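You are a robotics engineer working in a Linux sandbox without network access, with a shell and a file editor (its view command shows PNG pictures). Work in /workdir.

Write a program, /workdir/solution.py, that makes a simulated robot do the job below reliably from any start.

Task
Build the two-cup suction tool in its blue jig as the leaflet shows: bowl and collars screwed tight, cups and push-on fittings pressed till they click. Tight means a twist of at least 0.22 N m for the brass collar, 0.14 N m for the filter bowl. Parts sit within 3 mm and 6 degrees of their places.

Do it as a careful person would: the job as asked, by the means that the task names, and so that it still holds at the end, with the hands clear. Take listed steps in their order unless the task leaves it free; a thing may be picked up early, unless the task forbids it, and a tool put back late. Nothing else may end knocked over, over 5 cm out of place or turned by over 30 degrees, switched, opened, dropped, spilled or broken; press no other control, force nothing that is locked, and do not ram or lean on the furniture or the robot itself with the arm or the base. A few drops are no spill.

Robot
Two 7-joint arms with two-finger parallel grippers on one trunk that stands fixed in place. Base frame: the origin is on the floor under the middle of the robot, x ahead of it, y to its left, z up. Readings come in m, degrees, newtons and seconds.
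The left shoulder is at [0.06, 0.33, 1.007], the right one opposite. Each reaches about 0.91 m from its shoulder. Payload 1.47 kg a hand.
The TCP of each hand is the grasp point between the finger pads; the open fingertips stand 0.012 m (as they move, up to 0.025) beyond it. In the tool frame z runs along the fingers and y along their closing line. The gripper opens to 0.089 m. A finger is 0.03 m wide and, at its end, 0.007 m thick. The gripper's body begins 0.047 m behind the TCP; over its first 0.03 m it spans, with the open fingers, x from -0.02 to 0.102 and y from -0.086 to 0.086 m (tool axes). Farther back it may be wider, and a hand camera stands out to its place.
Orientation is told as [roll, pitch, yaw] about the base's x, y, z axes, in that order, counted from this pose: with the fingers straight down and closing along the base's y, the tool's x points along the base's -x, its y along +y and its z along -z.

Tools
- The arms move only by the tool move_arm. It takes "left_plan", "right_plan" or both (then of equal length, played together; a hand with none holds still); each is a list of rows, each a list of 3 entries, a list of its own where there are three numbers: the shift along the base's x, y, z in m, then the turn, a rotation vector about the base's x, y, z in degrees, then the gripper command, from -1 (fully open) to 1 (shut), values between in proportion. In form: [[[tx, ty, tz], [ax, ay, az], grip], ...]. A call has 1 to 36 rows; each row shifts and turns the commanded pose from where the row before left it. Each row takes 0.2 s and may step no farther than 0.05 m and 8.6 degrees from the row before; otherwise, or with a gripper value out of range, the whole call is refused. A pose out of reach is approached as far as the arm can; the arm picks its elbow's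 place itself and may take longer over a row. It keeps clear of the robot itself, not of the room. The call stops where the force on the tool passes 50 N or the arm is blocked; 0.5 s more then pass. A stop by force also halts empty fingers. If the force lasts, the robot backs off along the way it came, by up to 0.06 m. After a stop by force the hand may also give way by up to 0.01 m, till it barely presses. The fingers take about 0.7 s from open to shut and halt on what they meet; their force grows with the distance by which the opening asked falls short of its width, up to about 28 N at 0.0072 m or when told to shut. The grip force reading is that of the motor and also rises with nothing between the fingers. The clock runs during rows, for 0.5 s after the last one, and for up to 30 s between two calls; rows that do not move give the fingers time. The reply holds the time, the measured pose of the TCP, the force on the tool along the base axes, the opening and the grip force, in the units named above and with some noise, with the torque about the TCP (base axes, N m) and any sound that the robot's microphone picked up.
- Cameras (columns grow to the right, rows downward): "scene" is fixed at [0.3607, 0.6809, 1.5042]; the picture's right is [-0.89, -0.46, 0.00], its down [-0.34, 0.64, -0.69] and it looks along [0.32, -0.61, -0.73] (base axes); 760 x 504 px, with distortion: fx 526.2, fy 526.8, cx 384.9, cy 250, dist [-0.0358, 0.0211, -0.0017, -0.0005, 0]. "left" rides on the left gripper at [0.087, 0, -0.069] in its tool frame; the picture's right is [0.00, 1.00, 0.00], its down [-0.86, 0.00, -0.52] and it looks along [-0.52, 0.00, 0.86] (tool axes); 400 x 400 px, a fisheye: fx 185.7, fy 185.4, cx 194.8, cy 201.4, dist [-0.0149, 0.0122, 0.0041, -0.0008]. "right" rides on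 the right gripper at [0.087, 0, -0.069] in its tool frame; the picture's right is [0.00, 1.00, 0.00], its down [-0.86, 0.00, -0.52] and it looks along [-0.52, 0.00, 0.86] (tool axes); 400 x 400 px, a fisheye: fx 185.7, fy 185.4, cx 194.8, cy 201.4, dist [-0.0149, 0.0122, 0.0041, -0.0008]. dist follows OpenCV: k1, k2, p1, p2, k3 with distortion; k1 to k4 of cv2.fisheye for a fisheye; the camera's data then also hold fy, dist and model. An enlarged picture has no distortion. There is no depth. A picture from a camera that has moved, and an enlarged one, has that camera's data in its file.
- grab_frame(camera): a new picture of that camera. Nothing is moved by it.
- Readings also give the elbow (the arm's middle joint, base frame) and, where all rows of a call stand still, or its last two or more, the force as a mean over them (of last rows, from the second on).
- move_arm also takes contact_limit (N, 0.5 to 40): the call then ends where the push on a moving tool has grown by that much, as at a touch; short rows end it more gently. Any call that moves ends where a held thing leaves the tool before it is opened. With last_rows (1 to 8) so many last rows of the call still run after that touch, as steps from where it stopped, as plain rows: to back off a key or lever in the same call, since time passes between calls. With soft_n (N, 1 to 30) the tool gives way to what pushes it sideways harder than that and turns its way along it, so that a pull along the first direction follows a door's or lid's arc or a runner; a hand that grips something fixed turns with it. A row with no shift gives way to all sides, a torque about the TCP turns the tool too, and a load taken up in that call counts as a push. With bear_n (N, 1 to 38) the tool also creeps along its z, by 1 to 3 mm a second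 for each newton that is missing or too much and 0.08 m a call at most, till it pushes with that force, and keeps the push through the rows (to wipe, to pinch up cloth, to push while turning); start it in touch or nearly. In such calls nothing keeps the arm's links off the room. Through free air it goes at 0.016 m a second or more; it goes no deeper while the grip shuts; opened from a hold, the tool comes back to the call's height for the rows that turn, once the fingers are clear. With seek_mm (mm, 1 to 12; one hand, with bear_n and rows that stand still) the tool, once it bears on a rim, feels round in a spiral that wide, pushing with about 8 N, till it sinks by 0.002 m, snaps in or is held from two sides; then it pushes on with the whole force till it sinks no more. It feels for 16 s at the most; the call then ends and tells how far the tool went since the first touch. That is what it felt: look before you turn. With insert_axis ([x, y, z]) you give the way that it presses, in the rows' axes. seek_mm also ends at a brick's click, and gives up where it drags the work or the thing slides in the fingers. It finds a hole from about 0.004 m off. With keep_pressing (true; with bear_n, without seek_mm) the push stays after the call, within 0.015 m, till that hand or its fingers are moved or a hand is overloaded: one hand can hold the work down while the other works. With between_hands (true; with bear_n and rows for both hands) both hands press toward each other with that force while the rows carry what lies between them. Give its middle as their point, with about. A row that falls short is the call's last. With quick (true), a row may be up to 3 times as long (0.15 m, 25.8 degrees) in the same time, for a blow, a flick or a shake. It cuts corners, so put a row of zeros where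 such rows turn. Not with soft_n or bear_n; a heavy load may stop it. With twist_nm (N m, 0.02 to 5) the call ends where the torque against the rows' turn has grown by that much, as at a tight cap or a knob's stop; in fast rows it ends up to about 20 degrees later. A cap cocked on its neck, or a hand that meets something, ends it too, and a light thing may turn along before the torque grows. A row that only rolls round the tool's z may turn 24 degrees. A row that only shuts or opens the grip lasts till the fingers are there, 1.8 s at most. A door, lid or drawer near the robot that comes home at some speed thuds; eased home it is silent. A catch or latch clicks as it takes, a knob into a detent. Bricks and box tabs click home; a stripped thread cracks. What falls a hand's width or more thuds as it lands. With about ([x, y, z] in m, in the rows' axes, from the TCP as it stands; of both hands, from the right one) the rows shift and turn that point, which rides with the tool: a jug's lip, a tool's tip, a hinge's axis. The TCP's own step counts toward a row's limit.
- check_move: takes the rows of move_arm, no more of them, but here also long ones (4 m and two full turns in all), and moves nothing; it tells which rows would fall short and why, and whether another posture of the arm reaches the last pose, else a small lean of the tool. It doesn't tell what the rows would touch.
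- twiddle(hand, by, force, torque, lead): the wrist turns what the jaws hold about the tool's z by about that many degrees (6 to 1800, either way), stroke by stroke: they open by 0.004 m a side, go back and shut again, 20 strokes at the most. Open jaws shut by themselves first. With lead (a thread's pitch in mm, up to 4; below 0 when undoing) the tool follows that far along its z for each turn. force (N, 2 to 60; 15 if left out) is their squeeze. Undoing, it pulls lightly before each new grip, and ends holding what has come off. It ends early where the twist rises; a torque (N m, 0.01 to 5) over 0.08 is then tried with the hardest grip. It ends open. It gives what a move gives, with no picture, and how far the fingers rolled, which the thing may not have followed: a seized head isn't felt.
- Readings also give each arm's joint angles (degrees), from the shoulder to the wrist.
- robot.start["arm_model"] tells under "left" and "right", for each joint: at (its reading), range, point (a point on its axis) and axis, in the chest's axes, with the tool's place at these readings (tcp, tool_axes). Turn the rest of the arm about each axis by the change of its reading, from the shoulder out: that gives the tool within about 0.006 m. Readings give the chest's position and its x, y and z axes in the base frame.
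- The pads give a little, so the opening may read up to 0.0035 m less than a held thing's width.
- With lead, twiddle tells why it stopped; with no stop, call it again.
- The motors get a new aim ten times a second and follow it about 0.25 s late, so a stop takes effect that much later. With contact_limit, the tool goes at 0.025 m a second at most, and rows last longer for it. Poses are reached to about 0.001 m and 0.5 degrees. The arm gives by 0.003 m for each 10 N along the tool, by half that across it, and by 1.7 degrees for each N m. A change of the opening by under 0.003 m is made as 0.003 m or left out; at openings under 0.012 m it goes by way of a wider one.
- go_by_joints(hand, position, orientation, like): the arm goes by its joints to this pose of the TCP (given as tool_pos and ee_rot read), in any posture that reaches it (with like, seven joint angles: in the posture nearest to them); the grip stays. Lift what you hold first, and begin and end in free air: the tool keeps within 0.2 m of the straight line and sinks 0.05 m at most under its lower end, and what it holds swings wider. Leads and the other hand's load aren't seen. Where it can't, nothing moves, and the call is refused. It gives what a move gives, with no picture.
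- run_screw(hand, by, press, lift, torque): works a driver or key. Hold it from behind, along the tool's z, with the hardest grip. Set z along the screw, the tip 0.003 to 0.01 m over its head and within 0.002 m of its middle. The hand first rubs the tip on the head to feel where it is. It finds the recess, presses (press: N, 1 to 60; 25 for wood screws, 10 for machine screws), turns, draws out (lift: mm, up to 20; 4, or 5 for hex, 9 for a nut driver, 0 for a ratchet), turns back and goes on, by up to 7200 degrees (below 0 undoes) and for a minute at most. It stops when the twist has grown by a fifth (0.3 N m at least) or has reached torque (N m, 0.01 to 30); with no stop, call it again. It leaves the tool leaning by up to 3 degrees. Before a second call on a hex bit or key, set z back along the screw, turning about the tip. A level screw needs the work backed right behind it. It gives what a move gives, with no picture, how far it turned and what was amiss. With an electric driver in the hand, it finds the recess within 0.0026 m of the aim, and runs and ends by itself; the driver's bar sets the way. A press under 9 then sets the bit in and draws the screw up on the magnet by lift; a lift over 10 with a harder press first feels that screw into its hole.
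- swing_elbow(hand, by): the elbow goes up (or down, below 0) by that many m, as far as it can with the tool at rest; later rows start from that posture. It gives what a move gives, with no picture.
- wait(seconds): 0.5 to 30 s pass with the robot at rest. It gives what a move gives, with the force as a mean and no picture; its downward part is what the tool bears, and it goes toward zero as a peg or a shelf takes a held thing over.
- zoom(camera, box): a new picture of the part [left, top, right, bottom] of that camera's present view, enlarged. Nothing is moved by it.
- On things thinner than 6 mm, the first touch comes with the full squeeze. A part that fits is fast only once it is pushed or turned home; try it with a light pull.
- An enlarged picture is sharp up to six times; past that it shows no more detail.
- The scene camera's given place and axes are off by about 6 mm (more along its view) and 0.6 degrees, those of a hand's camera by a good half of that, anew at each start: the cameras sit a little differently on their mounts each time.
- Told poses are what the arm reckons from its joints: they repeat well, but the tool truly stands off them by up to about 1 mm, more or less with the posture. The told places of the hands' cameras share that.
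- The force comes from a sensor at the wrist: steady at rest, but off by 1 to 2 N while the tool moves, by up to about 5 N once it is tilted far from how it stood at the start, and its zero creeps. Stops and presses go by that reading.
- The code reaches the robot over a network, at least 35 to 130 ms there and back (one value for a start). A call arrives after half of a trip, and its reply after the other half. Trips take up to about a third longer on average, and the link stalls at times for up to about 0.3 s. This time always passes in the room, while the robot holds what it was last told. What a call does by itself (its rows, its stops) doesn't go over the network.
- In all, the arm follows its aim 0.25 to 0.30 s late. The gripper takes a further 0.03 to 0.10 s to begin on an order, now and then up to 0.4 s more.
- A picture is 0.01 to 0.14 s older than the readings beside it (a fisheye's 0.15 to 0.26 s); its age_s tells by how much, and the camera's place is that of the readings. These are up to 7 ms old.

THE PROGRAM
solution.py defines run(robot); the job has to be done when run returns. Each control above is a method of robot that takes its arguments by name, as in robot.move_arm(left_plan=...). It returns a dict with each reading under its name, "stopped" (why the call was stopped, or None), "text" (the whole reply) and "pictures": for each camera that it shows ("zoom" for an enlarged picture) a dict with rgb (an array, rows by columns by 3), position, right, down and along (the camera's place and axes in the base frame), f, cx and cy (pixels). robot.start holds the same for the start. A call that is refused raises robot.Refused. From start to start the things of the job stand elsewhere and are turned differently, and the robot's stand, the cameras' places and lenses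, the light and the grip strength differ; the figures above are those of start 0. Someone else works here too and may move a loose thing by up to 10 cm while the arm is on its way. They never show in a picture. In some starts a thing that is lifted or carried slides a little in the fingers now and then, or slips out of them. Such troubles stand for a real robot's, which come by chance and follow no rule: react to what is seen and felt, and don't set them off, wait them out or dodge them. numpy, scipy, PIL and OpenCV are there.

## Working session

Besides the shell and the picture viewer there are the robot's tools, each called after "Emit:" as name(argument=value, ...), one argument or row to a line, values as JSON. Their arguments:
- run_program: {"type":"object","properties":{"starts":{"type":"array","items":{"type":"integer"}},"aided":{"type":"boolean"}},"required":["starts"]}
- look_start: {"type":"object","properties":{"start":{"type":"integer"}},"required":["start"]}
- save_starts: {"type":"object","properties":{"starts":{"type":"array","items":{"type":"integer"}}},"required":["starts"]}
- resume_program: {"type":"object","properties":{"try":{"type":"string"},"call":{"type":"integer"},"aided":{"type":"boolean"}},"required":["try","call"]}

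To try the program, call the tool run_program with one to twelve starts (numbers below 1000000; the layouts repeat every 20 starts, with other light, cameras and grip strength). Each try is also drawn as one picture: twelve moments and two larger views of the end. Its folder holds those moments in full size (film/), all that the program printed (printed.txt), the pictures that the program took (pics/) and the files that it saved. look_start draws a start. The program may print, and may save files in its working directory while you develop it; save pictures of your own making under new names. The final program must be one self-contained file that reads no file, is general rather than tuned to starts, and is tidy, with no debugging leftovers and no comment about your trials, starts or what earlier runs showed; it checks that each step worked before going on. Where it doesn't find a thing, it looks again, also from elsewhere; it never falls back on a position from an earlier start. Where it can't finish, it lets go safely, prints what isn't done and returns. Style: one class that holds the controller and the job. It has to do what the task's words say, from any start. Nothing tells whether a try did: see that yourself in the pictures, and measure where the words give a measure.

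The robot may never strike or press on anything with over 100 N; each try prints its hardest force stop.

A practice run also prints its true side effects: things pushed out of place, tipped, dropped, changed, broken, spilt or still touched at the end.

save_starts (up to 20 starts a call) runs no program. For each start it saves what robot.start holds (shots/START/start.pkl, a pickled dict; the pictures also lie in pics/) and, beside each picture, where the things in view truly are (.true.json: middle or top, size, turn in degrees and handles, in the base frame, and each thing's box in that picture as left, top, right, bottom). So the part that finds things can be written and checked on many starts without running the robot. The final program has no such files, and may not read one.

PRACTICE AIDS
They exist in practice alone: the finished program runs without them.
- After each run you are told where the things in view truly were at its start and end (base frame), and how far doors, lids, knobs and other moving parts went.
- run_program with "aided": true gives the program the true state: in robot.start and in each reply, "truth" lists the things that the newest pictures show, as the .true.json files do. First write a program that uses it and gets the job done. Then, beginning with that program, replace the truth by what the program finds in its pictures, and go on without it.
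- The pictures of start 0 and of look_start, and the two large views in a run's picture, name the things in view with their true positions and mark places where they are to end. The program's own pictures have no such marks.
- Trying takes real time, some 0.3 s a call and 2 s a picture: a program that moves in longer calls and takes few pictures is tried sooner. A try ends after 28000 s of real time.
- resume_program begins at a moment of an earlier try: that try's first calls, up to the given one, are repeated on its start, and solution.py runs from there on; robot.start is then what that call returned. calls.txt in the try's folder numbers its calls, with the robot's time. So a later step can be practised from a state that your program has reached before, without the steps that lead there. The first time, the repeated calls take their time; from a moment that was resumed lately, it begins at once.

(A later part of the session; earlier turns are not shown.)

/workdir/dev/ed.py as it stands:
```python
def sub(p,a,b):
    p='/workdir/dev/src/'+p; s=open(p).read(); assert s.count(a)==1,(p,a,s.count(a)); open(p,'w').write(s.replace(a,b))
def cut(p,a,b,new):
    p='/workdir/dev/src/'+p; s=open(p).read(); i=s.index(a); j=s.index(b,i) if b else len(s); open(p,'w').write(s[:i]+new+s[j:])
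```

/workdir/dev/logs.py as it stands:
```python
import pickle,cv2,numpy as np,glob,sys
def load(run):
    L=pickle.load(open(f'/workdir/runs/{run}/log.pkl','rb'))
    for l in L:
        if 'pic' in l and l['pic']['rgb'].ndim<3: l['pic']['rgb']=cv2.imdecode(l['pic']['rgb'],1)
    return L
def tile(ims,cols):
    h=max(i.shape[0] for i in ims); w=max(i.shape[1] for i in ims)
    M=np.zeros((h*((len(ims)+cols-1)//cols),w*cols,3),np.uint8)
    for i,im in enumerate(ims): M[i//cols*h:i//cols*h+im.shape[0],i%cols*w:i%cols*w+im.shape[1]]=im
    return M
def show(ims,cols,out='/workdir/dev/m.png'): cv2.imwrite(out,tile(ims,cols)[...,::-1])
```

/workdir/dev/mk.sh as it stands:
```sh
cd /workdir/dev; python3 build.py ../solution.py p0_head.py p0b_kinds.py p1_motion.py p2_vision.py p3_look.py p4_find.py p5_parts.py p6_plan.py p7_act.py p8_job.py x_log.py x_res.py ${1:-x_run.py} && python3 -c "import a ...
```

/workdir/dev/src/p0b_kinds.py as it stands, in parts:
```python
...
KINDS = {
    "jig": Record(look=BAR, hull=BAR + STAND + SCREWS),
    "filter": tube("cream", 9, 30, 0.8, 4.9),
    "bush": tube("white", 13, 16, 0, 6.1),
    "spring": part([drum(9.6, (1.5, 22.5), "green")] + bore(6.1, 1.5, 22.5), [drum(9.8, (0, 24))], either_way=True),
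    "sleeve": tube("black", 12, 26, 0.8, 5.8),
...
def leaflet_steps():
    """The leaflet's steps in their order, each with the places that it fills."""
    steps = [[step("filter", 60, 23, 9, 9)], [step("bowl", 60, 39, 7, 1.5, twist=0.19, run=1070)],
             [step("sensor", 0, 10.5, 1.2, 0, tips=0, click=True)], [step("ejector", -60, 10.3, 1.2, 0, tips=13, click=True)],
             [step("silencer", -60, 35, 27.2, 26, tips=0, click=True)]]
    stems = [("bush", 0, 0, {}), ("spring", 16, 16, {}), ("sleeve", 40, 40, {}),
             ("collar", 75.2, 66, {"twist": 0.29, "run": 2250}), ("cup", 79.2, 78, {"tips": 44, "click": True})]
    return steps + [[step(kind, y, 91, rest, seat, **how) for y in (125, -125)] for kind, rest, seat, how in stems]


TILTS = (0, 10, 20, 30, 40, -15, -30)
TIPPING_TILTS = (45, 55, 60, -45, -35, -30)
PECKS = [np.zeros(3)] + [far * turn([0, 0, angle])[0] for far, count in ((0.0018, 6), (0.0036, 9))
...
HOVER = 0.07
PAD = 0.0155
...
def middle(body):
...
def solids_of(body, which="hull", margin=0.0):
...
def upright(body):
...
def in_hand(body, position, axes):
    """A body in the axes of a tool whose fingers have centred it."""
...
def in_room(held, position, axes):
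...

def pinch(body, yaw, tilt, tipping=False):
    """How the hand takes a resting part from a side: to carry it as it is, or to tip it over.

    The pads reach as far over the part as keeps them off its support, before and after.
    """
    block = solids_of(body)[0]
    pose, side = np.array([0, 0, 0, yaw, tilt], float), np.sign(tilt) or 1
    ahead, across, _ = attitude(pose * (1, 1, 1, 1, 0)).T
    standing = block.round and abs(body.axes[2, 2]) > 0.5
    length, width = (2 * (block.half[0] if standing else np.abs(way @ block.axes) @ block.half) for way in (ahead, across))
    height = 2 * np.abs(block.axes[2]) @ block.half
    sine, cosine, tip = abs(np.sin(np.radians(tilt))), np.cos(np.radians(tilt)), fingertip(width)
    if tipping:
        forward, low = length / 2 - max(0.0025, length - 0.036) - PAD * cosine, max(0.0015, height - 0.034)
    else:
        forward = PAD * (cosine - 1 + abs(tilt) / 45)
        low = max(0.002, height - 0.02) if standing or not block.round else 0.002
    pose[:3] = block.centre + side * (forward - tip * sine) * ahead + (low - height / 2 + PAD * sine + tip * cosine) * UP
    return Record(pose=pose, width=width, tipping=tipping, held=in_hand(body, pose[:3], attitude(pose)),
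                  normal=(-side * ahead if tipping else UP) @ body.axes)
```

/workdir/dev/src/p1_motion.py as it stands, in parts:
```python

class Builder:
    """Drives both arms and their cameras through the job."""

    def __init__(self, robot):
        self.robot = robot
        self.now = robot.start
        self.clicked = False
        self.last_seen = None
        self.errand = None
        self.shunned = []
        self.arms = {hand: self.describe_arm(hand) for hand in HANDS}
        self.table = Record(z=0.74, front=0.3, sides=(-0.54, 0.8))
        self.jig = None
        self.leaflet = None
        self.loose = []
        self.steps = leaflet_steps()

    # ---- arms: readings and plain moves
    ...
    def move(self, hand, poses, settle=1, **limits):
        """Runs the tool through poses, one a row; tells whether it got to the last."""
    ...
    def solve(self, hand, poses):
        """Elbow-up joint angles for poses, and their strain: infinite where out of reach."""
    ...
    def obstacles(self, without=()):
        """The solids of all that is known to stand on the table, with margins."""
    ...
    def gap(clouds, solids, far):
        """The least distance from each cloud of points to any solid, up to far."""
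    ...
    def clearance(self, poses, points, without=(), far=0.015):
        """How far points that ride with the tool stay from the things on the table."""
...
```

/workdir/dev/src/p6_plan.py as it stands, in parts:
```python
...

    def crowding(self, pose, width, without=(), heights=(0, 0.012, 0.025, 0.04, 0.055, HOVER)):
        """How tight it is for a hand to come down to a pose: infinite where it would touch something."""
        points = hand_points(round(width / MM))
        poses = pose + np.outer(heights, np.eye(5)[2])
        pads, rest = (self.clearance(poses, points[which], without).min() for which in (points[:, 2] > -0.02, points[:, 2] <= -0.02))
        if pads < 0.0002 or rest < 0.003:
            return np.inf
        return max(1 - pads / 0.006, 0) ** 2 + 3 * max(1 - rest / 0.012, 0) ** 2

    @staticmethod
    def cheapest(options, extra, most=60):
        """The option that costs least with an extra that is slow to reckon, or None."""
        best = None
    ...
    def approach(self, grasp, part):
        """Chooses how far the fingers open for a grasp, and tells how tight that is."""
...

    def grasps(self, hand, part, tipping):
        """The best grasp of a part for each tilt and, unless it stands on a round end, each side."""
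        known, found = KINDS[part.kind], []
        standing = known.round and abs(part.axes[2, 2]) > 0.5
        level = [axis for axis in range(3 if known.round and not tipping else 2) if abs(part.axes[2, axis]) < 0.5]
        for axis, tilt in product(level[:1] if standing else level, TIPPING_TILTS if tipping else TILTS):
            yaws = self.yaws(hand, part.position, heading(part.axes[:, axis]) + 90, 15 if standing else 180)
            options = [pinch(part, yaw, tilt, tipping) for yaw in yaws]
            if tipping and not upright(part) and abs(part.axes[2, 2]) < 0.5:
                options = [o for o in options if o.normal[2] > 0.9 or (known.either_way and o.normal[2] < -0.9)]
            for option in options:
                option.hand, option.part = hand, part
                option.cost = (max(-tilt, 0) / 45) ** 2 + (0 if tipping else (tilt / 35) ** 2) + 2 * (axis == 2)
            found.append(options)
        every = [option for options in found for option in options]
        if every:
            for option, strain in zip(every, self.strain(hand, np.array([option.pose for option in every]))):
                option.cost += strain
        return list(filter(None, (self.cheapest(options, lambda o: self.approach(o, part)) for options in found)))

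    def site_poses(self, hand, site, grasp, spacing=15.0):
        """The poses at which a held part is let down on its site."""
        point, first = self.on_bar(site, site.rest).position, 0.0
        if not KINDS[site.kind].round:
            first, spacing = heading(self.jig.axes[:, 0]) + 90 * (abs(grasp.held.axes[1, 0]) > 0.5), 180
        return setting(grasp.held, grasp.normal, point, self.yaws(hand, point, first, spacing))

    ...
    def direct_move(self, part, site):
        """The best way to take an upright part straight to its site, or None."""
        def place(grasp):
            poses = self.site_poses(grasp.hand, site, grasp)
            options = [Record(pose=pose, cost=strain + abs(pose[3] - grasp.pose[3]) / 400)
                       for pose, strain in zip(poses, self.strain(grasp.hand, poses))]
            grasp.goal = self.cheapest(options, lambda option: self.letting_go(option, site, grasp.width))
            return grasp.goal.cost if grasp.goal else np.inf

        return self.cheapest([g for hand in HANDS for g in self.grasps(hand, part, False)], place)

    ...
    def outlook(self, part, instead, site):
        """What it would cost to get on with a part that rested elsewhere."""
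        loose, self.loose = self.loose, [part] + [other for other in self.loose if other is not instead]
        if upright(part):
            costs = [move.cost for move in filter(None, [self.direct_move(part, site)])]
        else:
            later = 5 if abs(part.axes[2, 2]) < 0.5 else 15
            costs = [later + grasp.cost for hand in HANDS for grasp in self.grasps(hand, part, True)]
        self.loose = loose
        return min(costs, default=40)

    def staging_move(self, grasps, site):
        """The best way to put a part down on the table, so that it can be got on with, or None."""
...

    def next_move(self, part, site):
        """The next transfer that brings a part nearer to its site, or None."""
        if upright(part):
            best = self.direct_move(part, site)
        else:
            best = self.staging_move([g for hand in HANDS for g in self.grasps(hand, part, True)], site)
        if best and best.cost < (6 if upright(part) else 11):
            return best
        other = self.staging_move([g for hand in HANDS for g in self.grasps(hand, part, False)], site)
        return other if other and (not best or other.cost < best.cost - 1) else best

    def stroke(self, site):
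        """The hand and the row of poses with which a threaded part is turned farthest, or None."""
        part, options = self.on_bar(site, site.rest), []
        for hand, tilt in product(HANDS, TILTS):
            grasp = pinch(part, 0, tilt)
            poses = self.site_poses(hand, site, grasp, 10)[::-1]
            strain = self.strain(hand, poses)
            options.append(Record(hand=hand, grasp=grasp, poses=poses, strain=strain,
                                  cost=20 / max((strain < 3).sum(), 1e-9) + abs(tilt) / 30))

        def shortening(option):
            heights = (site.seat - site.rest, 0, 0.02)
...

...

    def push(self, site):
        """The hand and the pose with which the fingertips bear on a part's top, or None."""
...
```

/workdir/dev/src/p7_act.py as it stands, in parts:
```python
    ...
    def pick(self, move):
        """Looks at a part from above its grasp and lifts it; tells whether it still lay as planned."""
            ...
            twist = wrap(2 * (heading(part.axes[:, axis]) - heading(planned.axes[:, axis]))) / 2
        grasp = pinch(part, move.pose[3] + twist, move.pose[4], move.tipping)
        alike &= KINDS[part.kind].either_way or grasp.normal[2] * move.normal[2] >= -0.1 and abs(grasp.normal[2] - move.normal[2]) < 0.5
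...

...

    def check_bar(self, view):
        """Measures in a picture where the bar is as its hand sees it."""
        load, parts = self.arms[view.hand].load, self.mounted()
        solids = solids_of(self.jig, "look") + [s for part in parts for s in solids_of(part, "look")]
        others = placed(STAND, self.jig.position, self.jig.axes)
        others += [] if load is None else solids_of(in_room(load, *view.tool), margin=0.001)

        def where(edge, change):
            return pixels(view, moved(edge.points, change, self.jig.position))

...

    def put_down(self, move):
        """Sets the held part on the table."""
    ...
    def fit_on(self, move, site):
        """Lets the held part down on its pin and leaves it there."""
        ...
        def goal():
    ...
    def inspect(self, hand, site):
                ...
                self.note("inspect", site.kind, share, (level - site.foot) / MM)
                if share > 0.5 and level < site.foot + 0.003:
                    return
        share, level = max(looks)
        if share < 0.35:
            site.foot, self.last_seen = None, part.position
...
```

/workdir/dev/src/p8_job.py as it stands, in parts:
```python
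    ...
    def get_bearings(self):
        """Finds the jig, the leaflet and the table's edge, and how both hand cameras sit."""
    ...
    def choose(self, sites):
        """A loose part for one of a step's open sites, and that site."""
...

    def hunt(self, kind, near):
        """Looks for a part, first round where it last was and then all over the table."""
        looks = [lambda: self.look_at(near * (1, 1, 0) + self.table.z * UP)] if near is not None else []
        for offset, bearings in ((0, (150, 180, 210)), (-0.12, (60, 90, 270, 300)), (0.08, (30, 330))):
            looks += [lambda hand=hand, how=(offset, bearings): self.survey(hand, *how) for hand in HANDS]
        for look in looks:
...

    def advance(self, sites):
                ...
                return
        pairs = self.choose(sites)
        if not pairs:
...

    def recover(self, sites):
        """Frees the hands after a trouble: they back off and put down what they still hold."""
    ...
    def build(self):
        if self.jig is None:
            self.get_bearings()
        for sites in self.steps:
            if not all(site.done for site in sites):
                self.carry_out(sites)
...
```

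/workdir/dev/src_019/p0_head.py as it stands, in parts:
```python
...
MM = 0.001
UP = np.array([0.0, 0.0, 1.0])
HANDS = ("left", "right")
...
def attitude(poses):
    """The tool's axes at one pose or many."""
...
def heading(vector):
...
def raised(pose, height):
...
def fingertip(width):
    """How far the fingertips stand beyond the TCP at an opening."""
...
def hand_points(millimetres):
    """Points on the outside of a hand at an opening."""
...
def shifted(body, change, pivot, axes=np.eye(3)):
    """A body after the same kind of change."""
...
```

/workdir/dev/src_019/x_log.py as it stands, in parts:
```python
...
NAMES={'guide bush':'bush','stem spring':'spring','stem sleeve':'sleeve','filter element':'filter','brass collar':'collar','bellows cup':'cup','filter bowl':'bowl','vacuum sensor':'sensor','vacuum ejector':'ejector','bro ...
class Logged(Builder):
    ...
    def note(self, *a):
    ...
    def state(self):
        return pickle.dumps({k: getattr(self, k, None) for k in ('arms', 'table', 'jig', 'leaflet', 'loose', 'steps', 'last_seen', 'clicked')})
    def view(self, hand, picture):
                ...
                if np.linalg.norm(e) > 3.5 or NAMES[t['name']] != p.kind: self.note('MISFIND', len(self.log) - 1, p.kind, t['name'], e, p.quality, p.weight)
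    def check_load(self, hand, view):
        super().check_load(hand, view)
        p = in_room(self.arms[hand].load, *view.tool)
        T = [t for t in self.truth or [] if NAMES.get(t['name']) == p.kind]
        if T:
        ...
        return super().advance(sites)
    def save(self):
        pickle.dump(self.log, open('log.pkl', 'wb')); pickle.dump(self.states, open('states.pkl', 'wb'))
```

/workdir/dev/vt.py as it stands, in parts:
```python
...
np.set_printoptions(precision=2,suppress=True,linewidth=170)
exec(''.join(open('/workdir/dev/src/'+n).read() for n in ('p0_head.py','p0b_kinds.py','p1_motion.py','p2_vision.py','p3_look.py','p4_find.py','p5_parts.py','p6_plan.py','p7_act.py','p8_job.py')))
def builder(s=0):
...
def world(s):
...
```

```bash
cd /workdir/dev && python3 - <<'E'
from ed import *
A='p7_act.py'; K='p0b_kinds.py'; P='p6_plan.py'; J='p8_job.py'
sub(A,'share > 0.5 and level','share > 0.53 and level'); sub(A,'if share < 0.35:','if share < 0.42:')
sub(K,'7, 1.5, twist','7, 2.2, twist')
cut(K,'def pinch(','class Builder' if False else None,'''def pinch(body, yaw, tilt, tipping=False, offset=(0, 0)):
    """How the hand takes a resting part from a side: to carry it as it is, or to tip it over.

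    The pads reach as far over the part as keeps them off its support, before and after. Where
    there is no room for that, they stand off by an offset: ahead and up.
    """
    block = solids_of(body)[0]
    pose, side = np.array([0, 0, 0, yaw, tilt], float), np.sign(tilt) or 1
    ahead, across, _ = attitude(pose * (1, 1, 1, 1, 0)).T
    standing = block.round and abs(body.axes[2, 2]) > 0.5
    length, width = (2 * (block.half[0] if standing else np.abs(way @ block.axes) @ block.half) for way in (ahead, across))
    if abs(across @ body.axes[:, 2]) > 0.5:
        block.centre, width = middle(body), KINDS[body.kind].height
    height = 2 * np.abs(block.axes[2]) @ block.half
    sine, cosine, tip = abs(np.sin(np.radians(tilt))), np.cos(np.radians(tilt)), fingertip(width)
    if tipping:
        forward, low = length / 2 - max(0.0025, length - 0.036) - PAD * cosine, max(0.0015, height - 0.034)
    else:
        forward = PAD * (cosine - 1 + abs(tilt) / 45)
        low = max(0.002, height - 0.02) if standing or not block.round else 0.002
    forward, low = forward + offset[0], low + offset[1] * min(height / 0.03, 1)
    pose[:3] = block.centre + side * (forward - tip * sine) * ahead + (low - height / 2 + PAD * sine + tip * cosine) * UP
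    return Record(pose=pose, width=width, tipping=tipping, offset=offset, held=in_hand(body, pose[:3], attitude(pose)),
                  normal=(-side * ahead if tipping else UP) @ body.axes)


''')
sub(K,'TIPPING_TILTS =','''OFFSETS = list(product((0, -0.007, 0.007), (0, 0.006)))
TIPPING_TILTS =''')
sub(A,'move.pose[4], move.tipping)','move.pose[4], move.tipping, move.offset)')
cut(P,'    def crowding(','    @staticmethod\n    def cheapest','''    def crowding(self, pose, width, without=(), heights=(0, 0.012, 0.025, 0.04, 0.055, HOVER)):
        """How tight it is for a hand to come down to a pose: infinite where it would touch something."""
        points = hand_points(round(width / MM))
        poses = pose + np.outer(heights, np.eye(5)[2])
        if self.clearance(poses[:1], points[::5], without, MM)[0] < 0:
            return np.inf
        pads, rest = (self.clearance(poses, points[which], without).min() for which in (points[:, 2] > -0.02, points[:, 2] <= -0.02))
        if pads < 0.0002 or rest < 0.003:
            return np.inf
        return max(1 - pads / 0.006, 0) ** 2 + 3 * max(1 - rest / 0.012, 0) ** 2

''')
cut(P,'    def grasps(','    def site_poses','''    def grasps(self, part, tipping=False, thorough=False):
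        """The best grasp of a part for each hand, each tilt and, unless it stands on a round end, each side."""
        known, found = KINDS[part.kind], []
        standing = known.round and abs(part.axes[2, 2]) > 0.5
        level = [axis for axis in range(2 if tipping else 3) if abs(part.axes[2, axis]) < 0.5]
        tilts = TIPPING_TILTS if tipping else range(-40, 60, 5) if thorough else TILTS
        for hand in HANDS:
            groups = []
            for axis, tilt in product(level[:1] if standing else level, tilts):
                yaws = self.yaws(hand, part.position, heading(part.axes[:, axis]) + 90, 15 if standing else 180)
                options = [pinch(part, yaw, tilt, tipping, offset) for yaw in yaws for offset in OFFSETS[:6 if thorough else 1]]
                if tipping and abs(part.axes[2, 2]) < 0.5:
                    options = [o for o in options if o.normal[2] > 0.9 or (known.either_way and o.normal[2] < -0.9)]
                for option in options:
                    option.hand, option.part = hand, part
                    option.cost = (max(-tilt, 0) / 45) ** 2 + (0 if tipping else (tilt / 35) ** 2) + 2 * (axis == 2)
                    option.cost += np.count_nonzero(option.offset)
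                groups.append(options)
            every = [option for options in groups for option in options]
            if every:
                for option, strain in zip(every, self.strain(hand, np.array([option.pose for option in every]))):
                    option.cost += strain
            found += [self.cheapest(options, lambda option: self.approach(option, part), 140) for options in groups]
        return list(filter(None, found))

''')
sub(P,'[g for hand in HANDS for g in self.grasps(hand, part, False)], place','self.grasps(part), place')
sub(P,'for hand in HANDS for grasp in self.grasps(hand, part, True)]','for grasp in self.grasps(part, True)]')
cut(P,'    def next_move(','    def stroke(','''    def relocation(self, part, site):
        """The best way to take a part as it rests to a better spot, or None."""
        grasps = self.grasps(part)
        if min((grasp.cost for grasp in grasps), default=np.inf) > 6:
            grasps = self.grasps(part, thorough=True)
        return self.staging_move(grasps, site)

    def next_move(self, part, site):
        """The next transfer that brings a part nearer to its site, or None."""
        best = self.direct_move(part, site) if upright(part) else self.staging_move(self.grasps(part, True), site)
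        if best and best.cost < (6 if upright(part) else 11):
            return best
        other = self.relocation(part, site)
        return other if other and (not best or other.cost < best.cost - 1) else best

    def barred(self):
        """The loose parts that will be hard to get at once the steps before theirs are done."""
        loose, found = self.loose, []
        self.steps, steps = leaflet_steps(), self.steps
        for sites in self.steps:
            for part in [part for part in loose if part.kind == sites[0].kind]:
                if min((grasp.cost for grasp in self.grasps(part)), default=np.inf) > 6:
                    found.append(part)
            self.loose = [part for part in self.loose if part.kind != sites[0].kind]
            for site in sites:
                site.foot = site.seat
        self.loose, self.steps = loose, steps
        return found

''')
E
cat > t11.py <<'E'
from vt import *
def fmt(m,t): return f' | {m.hand[0]} {m.pose[:2].round(2)} {m.pose[3]:.0f}/{m.pose[4]:.0f}{"*" if any(m.offset) else ""} > {m.goal.pose[:2].round(2)} {m.goal.pose[3]:.0f}/{m.goal.pose[4]:.0f} c{m.cost:.1f} {time.time()-t:.0f}s'
for s in map(int,sys.argv[1:]):
    b=world(s); n=0; t=time.time(); B=b.barred()
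    print('== start',s,b.jig.position,round(time.time()-t))
    for part in B:
        site=[x for ss in b.steps for x in ss if x.kind==part.kind][0]; t=time.time(); m=b.relocation(part,site)
        print(s,'EARLY',part.kind,middle(part)[:2],fmt(m,t) if m else 'none')
        if m: b.loose=[p for p in b.loose if p is not part]+[m.goal.result]; n+=1
    for sites in b.steps:
        for site in sites:
            P=sorted([p for p in b.loose if p.kind==site.kind],key=lambda p:-p.position[1]); part=P[0]; out=f'{s} '+site.kind.ljust(8)+str(middle(part)[:2])
            for k in range(5):
                t=time.time(); m=b.next_move(part,site)
                if m is None: out+=' NONE'; b.loose=[p for p in b.loose if p is not part]; break
                out+=fmt(m,t); n+=1
                b.loose=[p for p in b.loose if p is not part]
                if hasattr(m.goal,'result'): part=m.goal.result; b.loose.append(part)
                else: out+=f' d{m.goal.drop*1000:.0f}'; break
            else: out+=' LOOP'
            site.foot=site.rest
            if site.twist: o=b.stroke(site); out+=' || NOSTROKE' if not o else f' || {o.hand[0]} {o.poses[0,3]:.0f}..{o.poses[-1,3]:.0f}/{o.poses[0,4]:.0f}'
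            if site.click: o=b.push(site); out+=' || NOPUSH' if not o else f' || {o.hand[0]} {o.pose[3]:.0f}/{o.pose[4]:.0f} c{o.cost:.1f}'
            site.foot=site.seat; print(out)
    print(s,'MOVES',n)
E
export OMP_NUM_THREADS=1; (python3 t11.py 0 2 6 18 4 8 10 12 14 16 > /tmp/a.txt 2>&1 & python3 t11.py 1 15 19 3 5 7 9 11 13 17 > /tmp/b.txt 2>&1; wait); cat /tmp/a.txt /tmp/b.txt | grep -E "EARLY|NO|LOOP|Error|line" | cut -c1-220; cat /tmp/a.txt /tmp/b.txt | grep MOVES | tr '\n' ' '
```

```text
0 EARLY silencer [ 0.77 -0.06]  | r [ 0.77 -0.06] 195/15* > [ 0.49 -0.18] 200/15 c8.6 2s
2 EARLY bowl [0.86 0.29] none
2 bowl    [0.86 0.29] NONE || l 240..170/40
18 EARLY collar [ 0.78 -0.02]  | r [ 0.78 -0.02] 211/20 > [ 0.48 -0.  ] 220/20 c2.9 2s
1 EARLY silencer [0.77 0.2 ]  | l [0.77 0.2 ] 226/10 > [ 0.49 -0.01] 40/10 c8.2 1s
15 EARLY sleeve [0.82 0.11]  | l [0.82 0.12] 156/20 > [0.59 0.15] 160/20 c2.6 1s
19 EARLY bowl [0.75 0.12]  | l [0.75 0.12] 195/10* > [ 0.53 -0.04] 120/10 c9.7 2s
0 MOVES 20 2 MOVES 18 6 MOVES 20 18 MOVES 22 4 MOVES 20 8 MOVES 20 10 MOVES 20 12 MOVES 20 14 MOVES 20 16 MOVES 20 1 MOVES 22 15 MOVES 20 19 MOVES 22 3 MOVES 19 5 MOVES 20 7 MOVES 21 9 MOVES 20 11 MOVES 22 13 MOVES 22 17 MOVES 20 
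```

```bash
cd /workdir/dev && cat > t24.py <<'E'
from vt import *
b=world(2); part=[p for p in b.loose if p.kind=='bowl'][0]
print(middle(part),part.axes[:,2],b.jig.position,b.leaflet.position,heading(b.leaflet.axes[:,0]))
for p in b.loose:
    if np.linalg.norm(middle(p)-middle(part))<0.25: print(p.kind,middle(p)*1000)
for hand in ('left',):
  for axis in (0,2):
    for yaw in b.yaws(hand,part.position,heading(part.axes[:,axis])+90,180):
        row=[]
        for tilt in range(0,80,10):
            g=pinch(part,yaw,tilt); st=b.solve(hand,g.pose[None])[1][0]; st2=b.solve(hand,raised(g.pose,0.09)[None])[1][0]
            pts=hand_points(round((g.width+0.009)/MM)); cl=g.pose[None,None,:3]+pts@attitude(g.pose).T
            d={n:b.gap(cl,S,0.05)[0] for n,S in (('jig',solids_of(b.jig)),('leaf',solids_of(b.leaflet)),('loose',[s for p in b.loose if p is not part for s in solids_of(p)]))}
            row.append(f"{tilt}: {st:.1f}/{st2:.1f} "+' '.join(f'{v*1000:.0f}' for v in d.values()))
        print(axis,round(yaw),' | '.join(row))
E
export OMP_NUM_THREADS=1; python3 t24.py; ls ../shots/2/pics
```

```text
[0.86 0.29 0.76] [ 0.66 -0.75  0.  ] [0.78 0.14 0.81] [0.86 0.01 0.74] 1.0
sleeve [723. 433. 753.]
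filter [616. 265. 755.]
collar [676. 254. 746.]
cup [641. 370. 752.]
bowl [859. 288. 757.]
sensor [689. 150. 752.]
0 131 0: inf/inf 2 -1 50 | 10: inf/inf 3 11 50 | 20: inf/inf -3 32 50 | 30: inf/inf -7 39 50 | 40: 0.8/0.6 -11 40 50 | 50: 0.7/0.4 -13 41 50 | 60: 0.8/0.6 -14 43 47 | 70: 1.0/0.8 -12 45 41
0 311 0: inf/inf 2 34 50 | 10: inf/inf 2 17 50 | 20: inf/inf 6 2 50 | 30: inf/inf 8 -0 50 | 40: inf/inf 9 -1 50 | 50: inf/inf 8 -1 50 | 60: inf/inf 7 -1 50 | 70: inf/inf 6 -1 50
2 41 0: inf/inf 0 10 50 | 10: inf/inf 2 16 50 | 20: inf/inf 4 24 50 | 30: inf/inf 7 30 50 | 40: inf/inf 8 31 50 | 50: inf/inf 8 32 50 | 60: inf/inf 7 33 50 | 70: inf/inf 5 35 50
2 221 0: inf/inf 0 10 50 | 10: inf/inf 3 9 50 | 20: inf/inf -1 10 50 | 30: inf/inf -8 14 50 | 40: inf/0.5 -13 17 50 | 50: 0.6/0.4 -14 17 50 | 60: inf/0.6 -14 15 50 | 70: inf/0.8 -14 11 35
000_left.json
000_left.png
000_left.true.json
000_right.json
000_right.png
000_right.true.json
000_scene.json
000_scene.png
000_scene.true.json
```

```bash
cd /workdir/dev && cat > t24.py <<'E'
from vt import *
b=world(2); part=[p for p in b.loose if p.kind=='bowl'][0]; hand='left'; O=[]
for yaw in range(96,230,5):
    base=131 if yaw<176 else 221; dev=yaw-base
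    body=shifted(part,np.array([0,0,0,0,0,yaw-(heading(part.axes[:,2])+180+(base-131))]),middle(part))
    for tilt in range(15,85,5):
        for sl in (-0.014,-0.007,0,0.007,0.014,0.02):
            for lf in (0,0.005,0.01):
                g=pinch(body,yaw,tilt,False,(sl,lf)); g.dev=dev; g.w=g.width*np.cos(np.radians(dev))+min(0.03,0.044)*abs(np.sin(np.radians(dev)))+0.007; O.append(g)
P=np.array([g.pose for g in O]); st=b.solve(hand,P)[1]; R=[]
obs=b.obstacles([part]); b.obstacles=lambda w=():obs
for g,s in zip(O,st):
    if np.isfinite(s):
        pts=hand_points(round(g.w/MM)); c=b.clearance(g.pose+np.outer((0,0.015,0.03,0.05,0.07),np.eye(5)[2]),pts[pts[:,2]<-0.02])
        R.append((c.min()*1000,c[0]*1000,g.pose[3],g.pose[4],g.dev,g.offset[0]*1000,g.offset[1]*1000,s))
R=np.array(R)
for y in np.unique(R[:,2]): r=R[R[:,2]==y]; print(r[r[:,0].argmax()].round(1))
E
export OMP_NUM_THREADS=1; time python3 t24.py
```

```text
[  2.6   2.6 121.   65.  -10.  -14.   10.    1.5]
[  0.3   0.3 126.   70.   -5.  -14.   10.    1. ]
[ -4.   -4.  131.   70.    0.  -14.   10.    0.9]
[ -2.9  -2.9 136.   30.    5.    0.   10.    1.2]
[  0.8   0.8 141.   30.   10.    7.   10.    1.1]
[  0.8   0.8 146.   30.   15.   14.   10.    1.1]
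[ -1.   -1.  151.   30.   20.   20.   10.    1.2]
[ -4.6  -4.6 156.   40.   25.   14.   10.    0.2]
[ -0.7  -0.7 161.   30.   30.   20.   10.    0.7]
[ -3.8  -3.8 166.   25.   35.    7.   10.    0.8]
[ -1.6  -1.6 171.   20.   40.  -14.   10.    0.5]
[ -8.4  -8.4 176.   40.  -45.  -14.   10.    0. ]
[ -8.4  -8.4 181.   40.  -40.  -14.   10.    0. ]
[-12.3 -12.3 186.   45.  -35.  -14.   10.    0.1]
[-12.5 -12.5 191.   45.  -30.  -14.   10.    0.2]
[-13.  -13.  196.   45.  -25.  -14.   10.    0.3]
[-13.2 -13.2 201.   45.  -20.  -14.   10.    0.3]
[-13.1 -13.1 206.   45.  -15.  -14.   10.    0.3]
[ -8.4  -8.4 211.   40.  -10.  -14.   10.    0.2]
[ -9.5  -9.5 216.   40.   -5.  -14.   10.    0.3]
[ -8.4  -8.4 221.   40.    0.   -7.   10.    0.5]
[ -8.4  -8.4 226.   40.    5.   -7.   10.    0.9]
real	0m4.660s
user	0m4.579s
sys	0m0.072s
```

```bash
cd /workdir/dev && python3 - <<'E'
from ed import *
J='p8_job.py'
cut(J,'        pairs = self.choose(sites)','    def recover','''        while self.early:
            part = self.early.pop(0)
            site = next(sites[0] for sites in self.steps if sites[0].kind == part.kind)
            move = any(part is other for other in self.loose) and self.relocation(part, site)
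            if move:
                return self.transfer(move, site)
        pairs = self.choose(sites)
        for part, site in pairs:
            move = self.next_move(part, site)
            if move:
                return self.transfer(move, site)
        if pairs:
            raise RuntimeError(f"no hand can take the {sites[0].kind}")
        self.hunt(sites[0].kind, self.last_seen)

    def transfer(self, move, site):
        """Takes a part to another spot on the table, or to its site."""
        self.last_seen = middle(move.part)
        self.note("move", move.hand, move.part.kind, move.pose, move.goal.pose, move.cost)
        if not self.pick(move):
            return
        if hasattr(move.goal, "result"):
            self.put_down(move)
        else:
            self.fit_on(move, site)

''')
sub(J,'''            self.get_bearings()
''','''            self.get_bearings()
            self.early = 3 * self.barred()
''')
sub('p1_motion.py','''        self.loose = []
''','''        self.loose = []
        self.early = []
''')
sub('x_log.py',"'last_seen', 'clicked')","'last_seen', 'clicked', 'early')")
sub('x_log.py','''    def check_load(self, hand, view):
        super().check_load(hand, view)
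        p = in_room(self.arms[hand].load, *view.tool)
''','''    def check_bar(self, view):
        super().check_bar(view)
        T = [t for t in self.truth or [] if t['name'] == 'tool bar']
        if T: self.note('barerr', ((self.jig.position - T[0]['centre']) / MM)[:2].round(1))
    def check_load(self, hand, view):
        p = in_room(self.arms[hand].load, *view.tool)
        super().check_load(hand, view)
''')
sub('x_log.py','''    def save(self):''','''    def hunt(self, kind, near):
        self.note('HUNT', kind, near)
        try: super().hunt(kind, near)
        finally: self.note('HUNTED', [(t['centre'], t['tilt']) for t in self.truth or [] if NAMES.get(t['name']) == kind])
    def save(self):''')
E
sh mk.sh
```

```text
1861 ../solution.py
```

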